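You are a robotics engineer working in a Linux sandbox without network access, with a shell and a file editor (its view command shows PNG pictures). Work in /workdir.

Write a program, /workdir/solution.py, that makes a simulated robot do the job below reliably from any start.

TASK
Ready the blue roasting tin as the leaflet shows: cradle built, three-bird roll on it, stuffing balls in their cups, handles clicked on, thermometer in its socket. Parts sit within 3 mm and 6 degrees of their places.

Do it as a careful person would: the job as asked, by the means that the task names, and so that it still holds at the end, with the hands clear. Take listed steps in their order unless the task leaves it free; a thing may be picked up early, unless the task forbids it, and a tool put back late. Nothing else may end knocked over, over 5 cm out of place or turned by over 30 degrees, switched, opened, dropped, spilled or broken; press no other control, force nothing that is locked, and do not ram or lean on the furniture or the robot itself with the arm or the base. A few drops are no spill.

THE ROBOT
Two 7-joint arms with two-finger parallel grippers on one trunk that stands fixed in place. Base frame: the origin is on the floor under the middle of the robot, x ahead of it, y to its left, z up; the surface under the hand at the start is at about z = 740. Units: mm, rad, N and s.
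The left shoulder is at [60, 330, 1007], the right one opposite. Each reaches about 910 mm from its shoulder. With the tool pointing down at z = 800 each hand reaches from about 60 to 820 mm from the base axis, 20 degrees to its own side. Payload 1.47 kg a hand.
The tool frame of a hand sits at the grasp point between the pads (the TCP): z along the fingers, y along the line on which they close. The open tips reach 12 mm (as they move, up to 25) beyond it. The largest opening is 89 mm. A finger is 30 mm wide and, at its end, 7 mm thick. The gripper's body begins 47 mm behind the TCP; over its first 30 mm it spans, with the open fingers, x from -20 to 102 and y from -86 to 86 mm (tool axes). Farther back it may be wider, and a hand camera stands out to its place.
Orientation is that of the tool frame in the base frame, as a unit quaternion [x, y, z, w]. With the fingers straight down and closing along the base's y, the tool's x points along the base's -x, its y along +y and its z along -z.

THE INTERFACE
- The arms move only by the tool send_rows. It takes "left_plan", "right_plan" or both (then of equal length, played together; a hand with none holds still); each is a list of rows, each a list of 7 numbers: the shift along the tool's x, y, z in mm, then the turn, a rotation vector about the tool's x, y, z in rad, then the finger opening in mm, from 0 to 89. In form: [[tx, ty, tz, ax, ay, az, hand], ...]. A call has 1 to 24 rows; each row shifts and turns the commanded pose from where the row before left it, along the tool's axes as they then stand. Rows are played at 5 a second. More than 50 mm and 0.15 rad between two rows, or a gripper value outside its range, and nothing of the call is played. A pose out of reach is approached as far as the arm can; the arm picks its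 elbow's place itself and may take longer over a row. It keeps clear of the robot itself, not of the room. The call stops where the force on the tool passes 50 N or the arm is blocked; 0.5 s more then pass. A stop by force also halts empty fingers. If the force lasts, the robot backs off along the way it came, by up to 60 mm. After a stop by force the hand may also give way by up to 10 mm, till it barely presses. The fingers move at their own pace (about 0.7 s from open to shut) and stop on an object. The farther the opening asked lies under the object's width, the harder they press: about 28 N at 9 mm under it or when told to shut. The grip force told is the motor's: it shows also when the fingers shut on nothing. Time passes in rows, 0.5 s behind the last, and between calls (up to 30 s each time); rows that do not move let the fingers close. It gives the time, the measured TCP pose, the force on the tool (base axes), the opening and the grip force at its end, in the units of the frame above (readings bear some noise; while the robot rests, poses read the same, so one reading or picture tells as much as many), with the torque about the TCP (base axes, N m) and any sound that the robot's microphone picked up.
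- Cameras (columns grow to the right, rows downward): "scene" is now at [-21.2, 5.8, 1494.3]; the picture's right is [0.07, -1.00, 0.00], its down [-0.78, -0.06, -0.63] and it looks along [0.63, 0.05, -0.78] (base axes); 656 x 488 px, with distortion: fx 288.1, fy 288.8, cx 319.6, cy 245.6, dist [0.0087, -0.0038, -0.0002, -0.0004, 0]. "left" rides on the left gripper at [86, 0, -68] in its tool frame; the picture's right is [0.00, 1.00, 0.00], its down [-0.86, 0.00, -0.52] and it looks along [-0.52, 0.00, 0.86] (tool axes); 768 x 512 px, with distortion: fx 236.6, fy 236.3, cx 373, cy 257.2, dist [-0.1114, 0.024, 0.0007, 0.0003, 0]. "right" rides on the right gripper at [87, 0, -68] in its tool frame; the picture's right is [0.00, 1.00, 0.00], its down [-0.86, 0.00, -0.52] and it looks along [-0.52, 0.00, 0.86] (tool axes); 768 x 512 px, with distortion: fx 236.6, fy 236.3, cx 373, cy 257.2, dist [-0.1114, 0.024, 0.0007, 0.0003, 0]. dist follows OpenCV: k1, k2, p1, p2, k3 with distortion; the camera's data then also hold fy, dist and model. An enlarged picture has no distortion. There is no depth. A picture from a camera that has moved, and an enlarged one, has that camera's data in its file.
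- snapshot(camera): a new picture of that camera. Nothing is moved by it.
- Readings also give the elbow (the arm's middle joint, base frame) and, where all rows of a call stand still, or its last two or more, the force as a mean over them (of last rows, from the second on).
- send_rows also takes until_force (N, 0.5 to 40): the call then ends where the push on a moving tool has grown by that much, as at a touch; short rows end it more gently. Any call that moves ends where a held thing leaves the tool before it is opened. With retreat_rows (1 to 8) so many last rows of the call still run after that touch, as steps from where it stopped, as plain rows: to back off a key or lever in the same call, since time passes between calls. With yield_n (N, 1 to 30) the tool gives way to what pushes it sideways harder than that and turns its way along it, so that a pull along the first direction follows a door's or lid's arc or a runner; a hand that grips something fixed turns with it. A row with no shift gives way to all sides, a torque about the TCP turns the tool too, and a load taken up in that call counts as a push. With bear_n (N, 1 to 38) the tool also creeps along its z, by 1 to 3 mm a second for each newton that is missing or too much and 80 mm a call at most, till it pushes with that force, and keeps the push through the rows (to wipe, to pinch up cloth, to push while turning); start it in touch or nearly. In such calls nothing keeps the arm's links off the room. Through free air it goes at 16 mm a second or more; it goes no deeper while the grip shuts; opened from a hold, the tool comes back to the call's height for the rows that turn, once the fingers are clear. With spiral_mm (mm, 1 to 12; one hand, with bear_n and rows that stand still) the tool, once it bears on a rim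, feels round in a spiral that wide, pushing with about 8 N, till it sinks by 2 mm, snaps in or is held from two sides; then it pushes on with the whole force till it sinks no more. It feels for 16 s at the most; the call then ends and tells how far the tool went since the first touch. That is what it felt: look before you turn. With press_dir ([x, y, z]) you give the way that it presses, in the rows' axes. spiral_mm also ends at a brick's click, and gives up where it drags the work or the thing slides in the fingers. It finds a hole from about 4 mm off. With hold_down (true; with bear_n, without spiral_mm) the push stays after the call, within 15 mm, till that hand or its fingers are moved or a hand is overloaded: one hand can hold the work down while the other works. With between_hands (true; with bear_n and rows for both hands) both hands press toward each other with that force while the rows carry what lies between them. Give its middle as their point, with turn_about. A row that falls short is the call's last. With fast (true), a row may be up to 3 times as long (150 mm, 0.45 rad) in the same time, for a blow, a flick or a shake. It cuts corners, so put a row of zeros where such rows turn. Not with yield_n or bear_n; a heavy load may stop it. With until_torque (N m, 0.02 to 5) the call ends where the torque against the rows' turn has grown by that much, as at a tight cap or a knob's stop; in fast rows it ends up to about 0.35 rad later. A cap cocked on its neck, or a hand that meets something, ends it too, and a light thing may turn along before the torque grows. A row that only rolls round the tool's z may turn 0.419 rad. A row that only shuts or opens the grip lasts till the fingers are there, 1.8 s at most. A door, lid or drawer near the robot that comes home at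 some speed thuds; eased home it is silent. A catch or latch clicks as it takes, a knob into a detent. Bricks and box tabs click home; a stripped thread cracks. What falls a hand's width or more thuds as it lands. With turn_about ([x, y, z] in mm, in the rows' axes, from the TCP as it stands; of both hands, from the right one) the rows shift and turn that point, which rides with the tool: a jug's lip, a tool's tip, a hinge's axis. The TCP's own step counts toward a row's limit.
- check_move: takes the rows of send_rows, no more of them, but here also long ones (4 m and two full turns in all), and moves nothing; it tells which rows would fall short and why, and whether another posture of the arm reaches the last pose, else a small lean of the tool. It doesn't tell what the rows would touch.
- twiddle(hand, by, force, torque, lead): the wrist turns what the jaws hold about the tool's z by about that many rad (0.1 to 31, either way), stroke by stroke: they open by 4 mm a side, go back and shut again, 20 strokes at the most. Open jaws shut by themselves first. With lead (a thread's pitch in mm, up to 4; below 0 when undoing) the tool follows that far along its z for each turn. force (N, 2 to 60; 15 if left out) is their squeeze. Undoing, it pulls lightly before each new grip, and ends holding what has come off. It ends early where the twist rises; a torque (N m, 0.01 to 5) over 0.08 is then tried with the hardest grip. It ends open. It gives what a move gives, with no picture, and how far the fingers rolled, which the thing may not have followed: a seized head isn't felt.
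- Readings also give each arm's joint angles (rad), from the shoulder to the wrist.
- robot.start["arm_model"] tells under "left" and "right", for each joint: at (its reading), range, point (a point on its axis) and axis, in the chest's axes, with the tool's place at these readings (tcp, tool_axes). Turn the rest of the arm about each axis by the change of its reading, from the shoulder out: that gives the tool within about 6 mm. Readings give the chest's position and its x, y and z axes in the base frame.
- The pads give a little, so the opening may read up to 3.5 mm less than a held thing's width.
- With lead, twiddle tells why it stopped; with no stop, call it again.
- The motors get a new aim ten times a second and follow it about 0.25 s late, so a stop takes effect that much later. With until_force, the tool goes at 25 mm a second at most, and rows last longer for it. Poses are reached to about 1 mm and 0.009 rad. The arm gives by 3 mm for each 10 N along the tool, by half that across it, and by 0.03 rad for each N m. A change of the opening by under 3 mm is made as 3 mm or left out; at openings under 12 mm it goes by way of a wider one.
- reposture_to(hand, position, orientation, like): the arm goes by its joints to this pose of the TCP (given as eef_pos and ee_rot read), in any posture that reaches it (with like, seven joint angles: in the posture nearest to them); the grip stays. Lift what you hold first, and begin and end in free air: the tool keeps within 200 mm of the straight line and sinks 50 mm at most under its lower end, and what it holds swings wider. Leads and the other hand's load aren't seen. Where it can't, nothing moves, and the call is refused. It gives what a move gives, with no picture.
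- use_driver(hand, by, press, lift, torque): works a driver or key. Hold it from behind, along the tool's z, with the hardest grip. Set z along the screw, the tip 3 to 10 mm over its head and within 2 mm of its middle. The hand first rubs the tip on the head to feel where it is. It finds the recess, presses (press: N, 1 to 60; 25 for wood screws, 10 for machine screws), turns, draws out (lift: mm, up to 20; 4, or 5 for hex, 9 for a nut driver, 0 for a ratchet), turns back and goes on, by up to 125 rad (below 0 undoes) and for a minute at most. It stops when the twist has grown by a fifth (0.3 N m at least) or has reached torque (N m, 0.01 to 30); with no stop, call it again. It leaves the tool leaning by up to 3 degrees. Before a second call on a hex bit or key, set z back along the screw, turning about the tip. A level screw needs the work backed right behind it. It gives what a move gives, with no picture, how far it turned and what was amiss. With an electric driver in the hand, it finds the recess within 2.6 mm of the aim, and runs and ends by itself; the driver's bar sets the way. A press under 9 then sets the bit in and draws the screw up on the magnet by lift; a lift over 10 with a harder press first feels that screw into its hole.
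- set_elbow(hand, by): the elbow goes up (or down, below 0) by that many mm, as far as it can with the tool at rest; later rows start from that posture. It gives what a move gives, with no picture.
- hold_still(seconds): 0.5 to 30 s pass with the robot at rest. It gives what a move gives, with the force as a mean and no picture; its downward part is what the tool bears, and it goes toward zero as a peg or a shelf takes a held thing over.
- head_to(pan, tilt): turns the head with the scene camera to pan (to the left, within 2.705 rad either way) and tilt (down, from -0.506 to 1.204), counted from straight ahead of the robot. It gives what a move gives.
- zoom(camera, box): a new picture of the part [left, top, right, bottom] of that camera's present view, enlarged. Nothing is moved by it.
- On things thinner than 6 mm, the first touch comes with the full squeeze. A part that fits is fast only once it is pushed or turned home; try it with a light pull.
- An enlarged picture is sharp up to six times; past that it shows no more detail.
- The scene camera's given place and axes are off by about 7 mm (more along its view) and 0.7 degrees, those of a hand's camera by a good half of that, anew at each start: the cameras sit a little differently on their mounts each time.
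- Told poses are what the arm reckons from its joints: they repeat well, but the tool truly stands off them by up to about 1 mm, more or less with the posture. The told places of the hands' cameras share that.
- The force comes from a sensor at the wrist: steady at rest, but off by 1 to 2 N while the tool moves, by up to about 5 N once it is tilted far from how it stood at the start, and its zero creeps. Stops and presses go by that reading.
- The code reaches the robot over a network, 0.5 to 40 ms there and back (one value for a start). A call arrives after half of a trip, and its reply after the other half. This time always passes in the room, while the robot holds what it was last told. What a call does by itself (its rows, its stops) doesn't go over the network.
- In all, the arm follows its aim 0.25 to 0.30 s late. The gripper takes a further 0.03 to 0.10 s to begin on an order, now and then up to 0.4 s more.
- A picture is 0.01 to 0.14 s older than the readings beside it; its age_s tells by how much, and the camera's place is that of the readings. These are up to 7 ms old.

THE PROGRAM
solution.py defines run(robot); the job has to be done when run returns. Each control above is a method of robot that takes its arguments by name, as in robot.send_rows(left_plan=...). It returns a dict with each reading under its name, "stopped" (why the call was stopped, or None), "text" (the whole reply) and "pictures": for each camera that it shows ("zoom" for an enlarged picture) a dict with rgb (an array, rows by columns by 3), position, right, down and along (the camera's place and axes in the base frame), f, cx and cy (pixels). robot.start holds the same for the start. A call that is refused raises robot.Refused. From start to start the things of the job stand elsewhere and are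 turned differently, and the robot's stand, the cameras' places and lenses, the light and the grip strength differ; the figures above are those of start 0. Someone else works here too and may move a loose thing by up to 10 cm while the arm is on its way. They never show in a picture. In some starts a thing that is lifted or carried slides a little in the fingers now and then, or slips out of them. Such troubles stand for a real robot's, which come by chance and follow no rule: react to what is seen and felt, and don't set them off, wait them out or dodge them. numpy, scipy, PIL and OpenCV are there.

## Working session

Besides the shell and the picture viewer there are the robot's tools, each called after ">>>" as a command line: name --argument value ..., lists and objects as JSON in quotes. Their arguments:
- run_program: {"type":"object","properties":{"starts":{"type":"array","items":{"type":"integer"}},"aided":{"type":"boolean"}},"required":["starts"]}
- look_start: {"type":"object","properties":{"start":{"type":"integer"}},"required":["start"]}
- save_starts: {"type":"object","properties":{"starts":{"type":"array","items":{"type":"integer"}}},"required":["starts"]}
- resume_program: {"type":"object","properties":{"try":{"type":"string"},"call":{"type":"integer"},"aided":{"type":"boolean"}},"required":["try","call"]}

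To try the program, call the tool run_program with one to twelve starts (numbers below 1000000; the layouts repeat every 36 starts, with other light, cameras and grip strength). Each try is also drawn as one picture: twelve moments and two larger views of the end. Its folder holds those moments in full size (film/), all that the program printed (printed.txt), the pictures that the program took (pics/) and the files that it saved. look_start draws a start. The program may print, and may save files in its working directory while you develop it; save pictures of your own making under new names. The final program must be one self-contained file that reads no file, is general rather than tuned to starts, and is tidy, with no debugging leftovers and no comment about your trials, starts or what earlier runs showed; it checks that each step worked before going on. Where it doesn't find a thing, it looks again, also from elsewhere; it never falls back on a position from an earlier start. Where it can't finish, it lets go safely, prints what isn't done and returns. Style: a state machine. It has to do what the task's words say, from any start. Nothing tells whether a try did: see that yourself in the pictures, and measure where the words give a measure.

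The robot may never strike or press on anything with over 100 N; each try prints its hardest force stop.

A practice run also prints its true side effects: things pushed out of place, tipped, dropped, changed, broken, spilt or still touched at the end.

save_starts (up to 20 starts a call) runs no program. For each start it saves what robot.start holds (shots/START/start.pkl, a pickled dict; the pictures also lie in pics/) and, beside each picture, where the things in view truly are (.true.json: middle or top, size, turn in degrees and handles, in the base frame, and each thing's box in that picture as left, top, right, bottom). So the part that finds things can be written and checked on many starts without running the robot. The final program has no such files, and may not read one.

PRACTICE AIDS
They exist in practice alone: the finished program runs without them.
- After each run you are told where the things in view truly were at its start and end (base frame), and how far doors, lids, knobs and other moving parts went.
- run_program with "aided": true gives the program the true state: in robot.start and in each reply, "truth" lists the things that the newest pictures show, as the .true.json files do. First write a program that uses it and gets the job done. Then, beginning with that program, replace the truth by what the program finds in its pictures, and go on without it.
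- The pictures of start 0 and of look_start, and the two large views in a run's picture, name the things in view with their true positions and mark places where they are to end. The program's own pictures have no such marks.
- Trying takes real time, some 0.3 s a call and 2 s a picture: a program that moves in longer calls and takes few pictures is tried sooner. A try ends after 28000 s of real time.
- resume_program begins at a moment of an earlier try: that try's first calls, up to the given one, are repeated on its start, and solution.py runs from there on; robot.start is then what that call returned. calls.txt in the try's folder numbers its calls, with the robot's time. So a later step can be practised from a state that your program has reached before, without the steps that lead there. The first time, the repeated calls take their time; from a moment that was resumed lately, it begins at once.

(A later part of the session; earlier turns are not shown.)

```bash
cd /workdir && sed -n 1950,2473p solution.py
```

```text
        return self.hands[0]

    def use(self, hand):
        """Makes this the working hand, with the other one out of the way."""
        if hand is not self.hand:
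            self.park()
            self.world.move_tin(self.world.tin.pose @ inverse(self.hand.bias) @ hand.bias)
            self.hands.reverse()

    def swing(self, goal):
        if not self.hand.swing_to(goal):
            raise Setback("the arm was stopped on its way")

    def park(self):
        if not self.hand.parked:
            self.travel(self.hand.gate)
            self.swing(self.hand.rest)
            self.hand.parked = True

    def travel(self, goal):
        """Takes the working hand to goal on a clear path."""
        hand, held, clutter = self.hand, self.world.held, self.world.clutter()
        if hand.parked:
            hand.parked = False
            self.swing(hand.gate)
        if goal is hand.aim:
            return
        legs = plan_path(hand, goal, clutter, carry(held.pose, held.kind.shape.skin[::2]) if held else None)
        if legs is None:
            raise Setback("there is no clear way for the arm")
        for stretch in stretches(legs, 50 if clutter.round_arm(hand.side, goal) > 45 else 25):
            hand.raise_elbow(min(clutter.round_arm(hand.side, T) for leg in stretch for T in leg))
            if not hand.follow(stretch, 160 if held else 220):
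                raise Setback("the arm was stopped on its way")
        hand.raise_elbow(clutter.round_arm(hand.side, goal))

    def overview(self):
        self.park()
        pose, pictures = camera_pose(self.scene.lens), []
        for xs, ys in itertools.product(((150, 530), (530, 930)), ((-520, -140), (-140, 240), (240, 640))):
            pictures.append(self.scene.picture(pose, list(itertools.product(xs, ys, (TABLE, TABLE + 40)))))
        return Overview(from_above(pictures, (120, -560), (1000, 700)))

    def beside(self, hover, step):
        """A free pose about step (tool axes) from hover, on either side; hover itself if there is none."""
        hand, clutter = self.hand, self.world.clutter()
        poses = (raised(hover, up) @ shift(*np.multiply(step, share)) for up in (0, 20) for share in (1, -1, 0.6, -0.6))
        return next((T for T in poses if strain(hand.side, T) < 9 and clutter.round(hand.side, T, hand.opening) > 12),
                    hover)

    def look(self, points, *poses):
        pictures = []
        for T in poses:
            self.travel(T)
            pictures.append(self.hand.picture(points))
        return pictures

    def find_tin_in(self, picture, span):
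        T = self.world.fit([picture], self.world.tin, span)
        if T is None:
            raise Setback("the tin isn't where it was")
        return T

    def sight_tin(self, pictures):
        """Blends these pictures into what is known of the tin's pose (if it has moved, they alone count).

        The cameras' poses are then shifted to match, so that the pictures measure against the tin."""
        world = self.world
        T = world.fit(pictures, world.tin, [6, 6, 1, 0.2, 0.2, 2])
        if T is None or support(pictures, TIN.shape, T) < 0.45:
            raise Setback("the tin isn't where it was")
        change = untwist(inverse(world.tin.pose) @ T)
        world.sightings = 1 if np.linalg.norm(change[:2]) > 4 or abs(change[5]) > 1.2 else world.sightings + 1
        world.move_tin(world.tin.pose @ twist(change * max(1 / world.sightings, 0.4)))
        for picture in pictures:
            picture.pose = world.tin.pose @ inverse(T) @ picture.pose

    # ------------------------------------------------------------ states: getting to know the table

    def start(self):
        for hand in self.hands:
            hand.parked = hand.parked or (hand.swing_to(hand.gate) and hand.swing_to(hand.rest))
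        view = self.overview()
        self.world.room.pose = self.world.find_room(view.picture, 170)
        self.world.find_leaflets(view)
        self.world.find_tin(view)
        return State.CALIBRATE

    def calibrate(self):
        """Corrects the mounts of all cameras by their views of the tin, and measures where the side wall stands."""
        world, tin, reckoned = self.world, self.world.tin, {}
        corner = carry(world.room.pose, [(-40, 40, 0), (-40, -400, 0), (550, 40, 0)])
        for hand in world.hands:
            self.use(hand)
            hand.opening, views = 89.0, []
            for distance, twist_by in ((280, 0), (240, 75), (240, -75)):
                T = viewpoint(hand, world.clutter(), tin.pose[:3, 3], distance, twist_by)
                if T is not None:
                    picture, = self.look(np.r_[round_about(tin, 25), carry(T, FINGERS.points)], T)
                    slide = 18 if views else 48
                    views.append((picture, self.find_tin_in(picture, [slide, slide, 16, 0.7, 0.7, 3])))
                    world.move_tin(views[-1][1])
            if not views:
                raise Setback("the tin is out of reach")
            fingers = finger_views([picture for picture, _ in views])
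            hand.camera.mount, off, tip = calibrate(
                (TIN.shape, [20, 20, 0, 0.2, 0.2, 3], [(picture, tin.pose, T) for picture, T in views]),
                (FINGERS, [0.3, 0.3, 0.3, 0, 0, 0], fingers))
            proofs = [support([picture], TIN.shape, tin.pose @ off) for picture, _ in views]
            proofs.append(np.mean([support([picture], FINGERS, tool @ tip) for picture, tool, _ in fingers]))
            if min(proofs) < 0.45 or np.linalg.norm(tip[:3, 3]) > 5:
                raise Setback("the views of the tin and of the fingers don't agree")
            world.move_tin(tin.pose @ off)
            hand.move_tip(tip)
            reckoned[hand] = tin.pose
            if hand.side > 0:
                world.room.pose = world.find_room(*self.look(corner, hand.gate), 45)
        for hand in world.hands:
            hand.bias = inverse(tin.pose) @ reckoned[hand]
        self.park()
        of_tin, of_room = (self.scene.picture(camera_pose(self.scene.lens), points) for points in (round_about(tin, 50), corner))
        self.scene.mount, *_ = calibrate(
            (TIN.shape, [0.3, 0.3, 0.3, 0.05, 0.05, 0.1], [(of_tin, tin.pose, self.find_tin_in(of_tin, [48, 48, 0, 0, 0, 3]))]),
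            (ROOM.shape, [1, 1, 0.3, 0, 0, 0.1], [(of_room, world.room.pose, world.find_room(of_room, 45))]))
        self.calibrated, world.sightings = True, 1
        return State.SURVEY

    def survey(self):
        world, view = self.world, self.overview()
        world.find_leaflets(view)
        world.find_tin(view)
        world.forget_absent(view)
        self.suspects += world.find_parts(view)
        self.leads += list(world.tin.pose[:2, 3] + ROUND_THE_TIN)
        return State.CARRY if world.held else State.CHOOSE

    def look_round(self, point, distance, frame):
        """Pictures of the points in frame, from several sides of point, with the handiest hand; none if it is out of reach."""
        for hand in sorted(self.hands, key=lambda hand: np.linalg.norm(point - shoulder(hand.side)) - 150 * (hand is self.hand)):
            twists = np.array([65, 0, -65]) + (0, 0, 25, -25)[self.setbacks % 4]
            poses = [viewpoint(hand, self.world.clutter(), point, distance, twist_by) for twist_by in twists]
            poses = [T for T in poses if T is not None]
            if len(poses) > 1:
                self.use(hand)
                hand.opening = 89.0
                return self.look(frame, *poses)
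        return []

    @property
    def certainty(self):
        """The proof at which a part that was missing counts as found."""
        return 0.52 - 0.02 * self.setbacks

    def search(self):
        """Looks at the table round the next lead, for all that is missing or has shifted."""
        world, point = self.world, np.r_[self.leads.pop(0)[:2], TABLE]
        pictures = self.look_round(point, 290, point + list(itertools.product((-170, 170), (-170, 170), [0])))
        if pictures:
            world.take_stock(pictures)
            for kind in PARTS:
                self.suspects += world.find_strays(pictures, kind, point, 190, self.certainty + 0.08)
        return State.CHOOSE

    def confirm(self):
        """Takes a close look at what may be a missing part."""
        thing = self.suspects.pop(0)
        point = thing.pose[:3, 3]
        pictures = self.look_round(point, 230, round_about(thing, 35)) if self.world.missing(thing.kind) else []
        if pictures:
            self.world.find_strays(pictures, thing.kind, point, 35, self.certainty)
        return State.CHOOSE

    def choose(self):
        world = self.world
        if self.suspects:
            return State.CONFIRM
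        if self.leads and any(map(world.missing, PARTS)):
            return State.SEARCH
        world.adopt()
        place, self.leads = world.due(), []
        stage = place and place.kind
        if stage in (ROLL, HANDLE, None) and stage not in self.inspections:
            self.inspections.append(stage)
            return State.INSPECT
        if not place:
            return State.FINISH
        things = [thing for thing in world.loose if thing.kind is place.kind]
        if world.missing(place.kind) and not (things and self.setbacks > 1):
            raise Setback(f"a {place.kind.name} is not in sight")
        if self.shifts > PATIENCE:
            raise Setback(f"shifting the {place.kind.name} doesn't bring it within reach")
        astray = [thing for thing in things if world.in_tin(thing.pose[:3, 3])]
        self.move = plan_step(world, self.hands, astray or things, place) or plan_step(world, self.hands, things, place)
        if not self.move:
            self.lose_sight_of((astray or things)[0], "can't be brought to its place")
        return State.AIM

    # ------------------------------------------------------------ states: taking a part

    def lose_sight_of(self, thing, why="isn't where it was"):
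        self.world.loose.remove(thing)
        self.world.doubts.append(thing)
        self.leads.append(thing.pose[:3, 3])
        raise Setback(f"the {thing.kind.name} {why}")

    def aim(self):
        world, thing, hover = self.world, self.move.thing, backed(self.move.pick)
        self.use(self.move.hand)
        self.hand.opening = self.move.opening
        pictures = self.look(round_about(thing, 22), self.beside(hover, thing.kind.sidestep), hover)
        spans = level_span(thing.pose, 10, 6, 3, 1), level_span(thing.pose, 6, 4, 6, 8)
        T = world.fit(pictures, thing, *spans, moves=thing.kind.alike)
        if T is None:
            self.lose_sight_of(thing)
        thing.pose = T
        planned, self.move = self.move, plan_step(world, [self.hand], [thing], world.due())
        if not self.move or (planned.grip and not self.move.grip):
            self.shifts += 1
            return State.CHOOSE
        return State.GRASP if self.move.grip else State.DRAG

    def approach(self):
        """Brings the open fingers to the move's pick pose, with a last look at the part on the way."""
        hand, move, thing = self.hand, self.move, self.move.thing
        hand.opening = move.opening
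        if max(apart(hand.aim, backed(move.pick))) > 8:
            self.travel(backed(move.pick))
        hand.go(backed(move.pick, 32))
        pictures = [hand.picture(round_about(thing, 15))]
        if self.world.share_shown(pictures, thing) > 0.35:
            T = self.world.fit(pictures, thing, level_span(thing.pose, 8, 5))
            if T is None or apart(T, thing.pose)[0] > 4:
                hand.go(backed(move.pick))
                self.lose_sight_of(thing)
        if hand.feel(move.pick, 15, 4) and hand.pose[2, 3] > move.pick[2, 3] + (1.5 if move.grip else 5.5):
            hand.go(backed(move.pick))
            raise Setback("the fingers met something on their way down")

    def drag(self):
        hand, move = self.hand, self.move
        self.approach()
        for _ in range(6):
            if not hand.feel(raised(move.put, hand.aim[2, 3] - move.put[2, 3]), 25, 14):
                break
        hand.go(backed(hand.aim))
        self.world.loose.remove(move.thing)
        self.leads.append(move.put[:3, 3])
        self.shifts += 1
        return State.SURVEY

    def grasp(self):
        world, hand, move, kind = self.world, self.hand, self.move, self.move.thing.kind
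        self.approach()
        if move.grip.sink and not hand.stopped:
            hand.feel(backed(move.pick, -move.grip.sink), 3, 1.5)
        if kind.squeeze:
            hand.pinch(move.grip.width - kind.bite, kind.squeeze)
        else:
            hand.open_to(move.grip.width - kind.bite)
        if not self.gripping():
            hand.open_to(move.opening)
            hand.go(backed(move.pick))
            raise Setback(f"the fingers missed the {kind.name}")
        world.loose.remove(move.thing)
        world.held = held = Thing(kind, inverse(hand.pose) @ move.pick @ inverse(move.grip.pose))
        held.pose[1, 3] = inverse(move.grip.pose)[1, 3] if kind is FRAME else 0.0
        if kind in (FRAME, HANDLE) or move.grip.rough:
            held.pose = squared_up(held.pose)
        if kind is not BALL:
            self.seen = self.fit_held(self.picture_held(), held.pose, (2.5, 1.5, 2.5), (0.7, 1.5, 0.7))
        return State.LIFT

    def gripping(self):
        """Whether the fingers bear on the part. A light squeeze is noisy and lags behind a slip, so it is then read again."""
        hand = self.hand
        if hand.squeeze < 0.5 or hand.slipped:
            hand.play([hand.aim])
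        return 2.5 < hand.gap < self.move.grip.width + 3 and hand.squeeze >= 0.5

    def picture_held(self):
        held = self.world.held
        return self.hand.picture(round_about(Thing(held.kind, self.hand.pose @ held.pose), 10))

    def fit_held(self, picture, pose, slides, turns):
        """The held part's pose in the tool frame as the picture has it, within slides and turns (tool axes) of pose."""
        kind, axes = self.world.held.kind, np.abs(pose[:3, :3].T).round(1)
        T = self.world.fit([picture], Thing(kind.squashed or kind, picture.tool @ pose), np.r_[axes @ slides, axes @ turns])
        return pose if T is None else inverse(picture.tool) @ T

    def has_slid(self):
        """Whether the held part has moved in the fingers since it was last seen; if so, its pose is corrected."""
        held = self.world.held
        if not self.gripping():
            raise Setback(f"the {held.kind.name} has slipped out of the fingers")
        if held.kind is BALL:
            return False
        picture, shape = self.picture_held(), (held.kind.squashed or held.kind).shape
        poses = [self.seen, self.fit_held(picture, self.seen, (5, 0, 5), (0, 5, 0)),
                 self.fit_held(picture, self.seen, (15, 0, 15), (0, 25, 0))]
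        proofs = [support([picture], shape, picture.tool @ pose) for pose in poses]
        if max(proofs) < 0.3 and self.move.place:
            raise Setback(f"the {held.kind.name} isn't where it was in the fingers")
        now = poses[np.argmax(proofs - np.array([0, 0.08, 0.13]))]
        if now is self.seen:
            return False
        held.pose, self.seen = now @ inverse(self.seen) @ held.pose, now
        return True

    def lift(self):
        """Lifts the part. One that is caught, or is slipping but still held, is set down again to be taken afresh."""
        hand, held, low = self.hand, self.world.held, self.hand.aim
        if hand.go(raised(low, 50), 60):
            self.has_slid()
            return State.CARRY
        if not self.gripping():
            raise Setback(f"the {held.kind.name} didn't come up")
        hand.feel(low, 15, 2.5)
        held.pose, self.move.place = inverse(hand.pose) @ self.move.thing.pose, None
        return State.RELEASE

    # ------------------------------------------------------------ states: putting it in its place

    def goal_aside(self):
        """Where to lay the held part down on the table, or None. Fingers that reach under it let go of it a little higher."""
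        world, move, held = self.world, self.move, self.world.held
        hanging = self.hand.aim @ held.pose
        hanging[:3, 3] = 0, 0, -(held.kind.shape.skin @ hanging[2, :3]).min()
        others = (rest_spots(world, held, lay) for lay in (*held.kind.lays, hanging))
        for spots in itertools.chain([move.stopover], others):
            goals = [raised(T @ twin, by) for T in spots for twin in held.kind.twins for by in (0, 2.5, 5, 9)]
            goal = plan_put(world, self.hand, move.grip.width, goals) if goals else None
            if goal is not None:
                return goal
        return None

    def carry(self):
        world, hand, move, held = self.world, self.hand, self.move, self.world.held
        seat = None if move.grip.rough else plan_put(world, hand, move.grip.width, seats(world, world.due()))
        if seat is None and move.place:
            hand.failures.append(move.put)
        aside = self.goal_aside() if seat is None or self.setbacks % 3 == 2 else None
        goal, move.place = (seat, world.due()) if aside is None else (aside, None)
        if goal is None:
            raise Setback(f"there is nowhere to put the {held.kind.name}")
        move.put = goal @ inverse(held.pose)
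        self.travel(raised(move.put, 50))
        if move.place:
            on_tin = inverse(world.tin.pose) @ goal
            self.sight_tin([hand.picture(round_about(world.tin, 10))])
            goal = world.tin.pose @ on_tin
            if held.kind is HANDLE:
                goal = self.over_pegs(goal)
        if self.has_slid():
            return State.CARRY
        move.put = goal @ inverse(held.pose)
        return State.SEAT

    def over_pegs(self, goal):
        """A handle's goal, set over the pegs of its frame as they stand: a frame can lean in its slot."""
        world, hover = self.world, self.hand.aim
        frame = min((part for part in world.placed if part.kind is FRAME), key=lambda part: apart(part.pose, goal)[0])
        pictures = self.look(round_about(frame, 8), self.beside(hover, (0, 45, 0)), self.beside(hover, (0, -45, 0)))
        self.travel(hover)
        T = world.fit(pictures, frame, [2, 2, 2, 0.3, 3, 0.6])
        if T is None:
            raise Setback("a frame isn't in its slot")
        return flat(*carry(T, (0, 0, 87))[:2], goal[2, 3], yaw_of(goal) + wrap(yaw_of(T) - yaw_of(frame.pose)))

    def seat(self):
        hand, move, kind = self.hand, self.move, self.world.held.kind
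        if not move.place:
            hand.feel(raised(move.put, 7), 25, 4)
        elif kind is FRAME:
            self.tip_in()
        elif kind in (HANDLE, THERMOMETER):
            self.enter(raised(move.put, move.place.entry + 3), 9)
        elif kind is BALL:
            if self.enter(raised(move.put, 24), 19):
                hand.feel(raised(move.put, 5), 3, 2)
        else:
            hand.settle(raised(move.put, move.place.entry + 4))
        if not (move.place and kind is HANDLE):
            hand.feel(raised(hand.aim, move.put[2, 3] - hand.aim[2, 3] - 2.5), *{BALL: (3, 2), ROLL: (3, 3)}.get(kind, (5, 5)))
        height = hand.pose[2, 3] - move.put[2, 3]
        if not self.gripping():
            raise Setback(f"the {kind.name} has slipped out of the fingers")
        if move.place and height > {FRAME: 4, THERMOMETER: 2.5}.get(kind, 7):
            raise Setback(f"the {kind.name} doesn't go down into its place")
        if move.place and kind is THERMOMETER:
            deeper = (raised(move.put, -depth) for depth in (18, 12, 6))
            hand.feel(next((T for T in deeper if self.world.clutter().round_hand(T, hand.gap + 6) > 1.5), hand.aim), 8, 4)
        return State.RELEASE

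    def enter(self, above, depth):
        """Lowers the held part from above by depth; where it is stopped, tries again to the side. True if it had to."""
        hand = self.hand
        for probe in PROBES:
            hand.settle(shift(*probe) @ above)
            if not hand.feel(raised(hand.aim, -depth), 3, 5):
                return any(probe)
            hand.go(raised(hand.aim, above[2, 3] - hand.aim[2, 3]), 30)
            if not self.gripping():
                break
        raise Setback(f"the {self.world.held.kind.name} doesn't find its way in")

    def tip_in(self):
        """Enters a frame in its slot: one corner first, along to the slot's end, and then the other corner."""
        hand, held = self.hand, self.world.held
        frame = self.move.put @ held.pose
        end = -np.sign(frame[:3, 1] @ (frame[:3, 3] - shoulder(hand.side)))

        def tool(inset, height, tilt):
            corner = shift(0, end * 57.8)
            return frame @ corner @ shift(0, -end * inset, height) @ turn(X, -end * tilt) @ inverse(held.pose @ corner)

        self.enter(tool(2.5, 23, 3.5), 8.5)
        correction = shift(*(hand.aim[:3, 3] - tool(2.5, 14.5, 3.5)[:3, 3]))
        hand.feel(correction @ tool(-1.5, 14.5, 3.5), 3, 2.5)
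        correction = shift(*(hand.aim[:3, 3] - tool(0, 14.5, 3.5)[:3, 3]))
        hand.feel(correction @ tool(0, 14.5, 0), 6, 6)

    def release(self):
        world, hand, move = self.world, self.hand, self.move
        move.thing.pose, world.held = hand.pose @ world.held.pose, None
        world.loose.append(move.thing)
        hand.open_to(move.grip.width + move.thing.kind.slack)
        hand.go(backed(hand.aim, 25), 40)
        hand.go(backed(hand.aim, 45))
        if move.place:
            return State.CLICK if move.thing.kind is HANDLE else State.CHECK
        if move.thing.kind is HANDLE:
            move.thing.pose = flat(*move.thing.pose[:2, 3], TABLE, yaw_of(move.thing.pose)) @ FACE_UP
        self.shifts += 1
        self.setbacks += self.setbacks % 3 == 2
        return State.CHOOSE

    def click(self):
        """Presses a handle home with the shut fingers: at its middle, and if need be toward each end."""
        hand, hover, handle = self.hand, self.hand.aim, self.move.thing
        lowest = carry(hover, (-13 * np.clip(10 * hover[2, 0], -1, 1), 0, fingertips(0)))
        hand.open_to(0)
        for along in (0, 35, -35):
            above = shift(*(carry(handle.pose, (along, 0, 12)) - lowest)) @ hover
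            hand.go(above)
            clicked = hand.feel(raised(above, -14), 5, 4) and (hand.snapped or hand.press(32))
            hand.go(above, 40)
            if clicked:
                break
        hand.opening = self.move.opening
        hand.go(hover)
        handle.pose = raised(handle.pose, -self.move.place.drop)
        if not clicked:
            raise Setback("the handle doesn't click on")
        return State.CHECK

    def check(self):
        hover, place = self.hand.aim, self.move.place
        self.world.install(self.move.thing, place)
        pictures = self.look(round_about(self.world.tin, 10), hover, self.beside(hover, place.kind.sidestep))
        self.sight_tin(pictures)
        if not self.world.verify(pictures, place, TOLERANCE + 0.2 * self.setbacks):
            self.leads.append(self.world.tin.pose[:3, 3])
            raise Setback(f"the {place.kind.name} doesn't sit right")
        self.setbacks = self.shifts = 0
        return State.CHOOSE

    def inspect(self):
        """Another look at the uppermost parts, which only lie in their places and could have been shifted since."""
        world, hand = self.world, self.hand
        poses = (viewpoint(hand, world.clutter(), carry(world.tin.pose, (x, 0, 20)), 250) for x in (-50, 50))
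        pictures = self.look(round_about(world.tin, 10), *(T for T in poses if T is not None))
        if pictures:
            self.sight_tin(pictures)
            bare = any(thing.kind is ROLL and not world.in_tin(thing.pose[:3, 3]) for thing in world.loose)
            topped = any(part.kind is HANDLE for part in world.placed)
            world.verify_shown(pictures, (FRAME, ROD) if bare else (ROLL, BALL), 4.2 if topped else 3.0)
            self.leads.append(world.tin.pose[:3, 3])
        return State.CHOOSE

    # ------------------------------------------------------------ states: trouble, and the end

    def recover(self):
        world, hand, slipping = self.world, self.hand, self.hand.slipped
        self.setbacks += 1
        if self.move:
            self.move.hand.failures += [self.move.put] if world.held else [self.move.pick]
        if not hand.parked and hand.aim[2, 3] < TABLE + 150:
            hand.feel(within_reach(hand.side, raised(hand.aim, 40)), 25, 15)
        dropped = world.held and not self.gripping()
        if dropped:
            world.held, self.leads = None, [hand.pose[:3, 3]]
        if self.setbacks > PATIENCE:
            return State.FINISH
        if not self.calibrated:
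            return State.START
        if dropped:
            return State.INSPECT
        if world.held and slipping:
            return State.CARRY
        return State.CHOOSE if self.leads and not world.held else State.SURVEY

    def finish(self):
        world, hand = self.world, self.hand
        if world.held:
            with suppress(Exception):
                goal = self.goal_aside()
                self.travel(tool_pose((*free_spots(world)[0], 900), 0) if goal is None
                            else raised(goal @ inverse(world.held.pose), 30))
            with suppress(Exception):
                if not hand.parked:
                    hand.feel(raised(hand.aim, TABLE - carry(hand.aim, world.held.skin)[:, 2].min()), 15, 4)
                    hand.open_to(self.move.opening)
                    hand.go(backed(hand.aim))
                    world.held = None
        with suppress(Exception):
            self.park()
        undone = Counter(place.kind.name for place in world.places if not place.part)
        if undone:
            print(f"Stopped because {self.trouble}. Not in place:", ", ".join(f"{n} x {name}" for name, n in undone.items()))
        return State.DONE


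def run(robot):
    Job(robot).run()
```

```bash
cd /workdir && cat build.py && cat dev/ed.py && grep -n -v '#dev$' src/*.py | awk -F: '{l=$0; sub(/^[^:]*:[^:]*:/,"",l); if (length(l)>120) print $1":"$2": "length(l)}' | tr '\n' ' '; python3 -c "import black" ; python3 -c "import autopep8"; python3 -c "import yapf"; which ruff; grep -n "refusal\|picture = Picture(dict" -A2 src/50_hand.py; head -5 src/10_geom.py
```

```text
import glob,sys
final='final' in sys.argv
extra=[a for a in sys.argv[1:] if a.endswith('.py')]
files=sorted(glob.glob('/workdir/src/*.py'))
text=''.join(open(f).read() for f in files)
if final: text=''.join(l for l in text.splitlines(True) if not l.rstrip().endswith('#dev')).rstrip()+'\n'
text+=''.join('\n\n'+open(f).read() for f in extra)
compile(text,'solution.py','exec')
open('/workdir/solution.py','w').write(text); print(len(text.splitlines()),'lines')
def sub(f,a,b,n=1):
    f='/workdir/src/'+f if not f.startswith('/') else f
    import glob
    f=glob.glob(f+'*')[0]
    s=open(f).read(); assert s.count(a)>=1,(f,a)
    assert n!=1 or s.count(a)==1,('ambiguous',f,a)
    open(f,'w').write(s.replace(a,b))
def block(f,start,end,new):
    import glob
    f=glob.glob('/workdir/src/'+f+'*')[0]
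    s=open(f).read(); assert s.count(start)==1,(f,start,s.count(start)); i=s.index(start); j=s.index(end,i+len(start)) if end else len(s)
    open(f,'w').write(s[:i]+new+s[j:])
src/27_kinds.py:10: 125 src/27_kinds.py:25: 124 src/27_kinds.py:26: 128 src/27_kinds.py:79: 124 src/27_kinds.py:83: 129 src/27_kinds.py:108: 125 src/27_kinds.py:109: 123 src/27_kinds.py:118: 122 src/27_kinds.py:120: 127 src/27_kinds.py:126: 130 src/27_kinds.py:143: 134 src/27_kinds.py:176: 126 src/30_picture.py:82: 126 src/35_find.py:56: 125 src/35_find.py:153: 121 src/35_find.py:161: 121 src/35_find.py:174: 121 src/50_hand.py:50: 142 src/50_hand.py:103: 121 src/50_hand.py:151: 124 src/60_world.py:42: 124 src/60_world.py:88: 128 src/60_world.py:154: 125 src/60_world.py:224: 122 src/60_world.py:244: 124 src/60_world.py:257: 121 src/60_world.py:259: 130 src/70_plan.py:30: 129 src/70_plan.py:58: 125 src/70_plan.py:69: 123 src/70_plan.py:93: 122 src/70_plan.py:156: 121 src/70_plan.py:157: 123 src/70_plan.py:186: 123 src/70_plan.py:199: 124 src/70_plan.py:207: 129 src/70_plan.py:304: 126 src/80_job.py:4: 124 src/80_job.py:195: 129 src/80_job.py:197: 128 src/80_job.py:213: 127 src/80_job.py:214: 129 src/80_job.py:353: 126 src/80_job.py:366: 124 src/80_job.py:407: 126 src/80_job.py:466: 127 src/80_job.py:475: 122 src/80_job.py:607: 125 26:        picture = Picture(dict(data, position=pose[:3, 3]), self.mount)
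27-        _CALLS[1] += 1; picture.number = _CALLS[1] - 1; _CALLS[0] += 1; log("    zoom", picture.number, box)  #dev
28-        return picture
--
169:        except self.robot.Refused as refusal:
170:            log("REFUSED", refusal)  #dev
171-            return False
172-        self.aim = self.pose if self.stopped else T
import copy
import functools
import itertools
from collections import Counter
from contextlib import suppressTraceback (most recent call last):
  File "<string>", line 1, in <module>
    import black
ModuleNotFoundError: No module named 'black'
Traceback (most recent call last):
  File "<string>", line 1, in <module>
    import autopep8
ModuleNotFoundError: No module named 'autopep8'
Traceback (most recent call last):
  File "<string>", line 1, in <module>
    import yapf
ModuleNotFoundError: No module named 'yapf'
which: no ruff in (/usr/local/sbin:/usr/local/bin:/usr/sbin:/usr/bin:/sbin:/bin)
```

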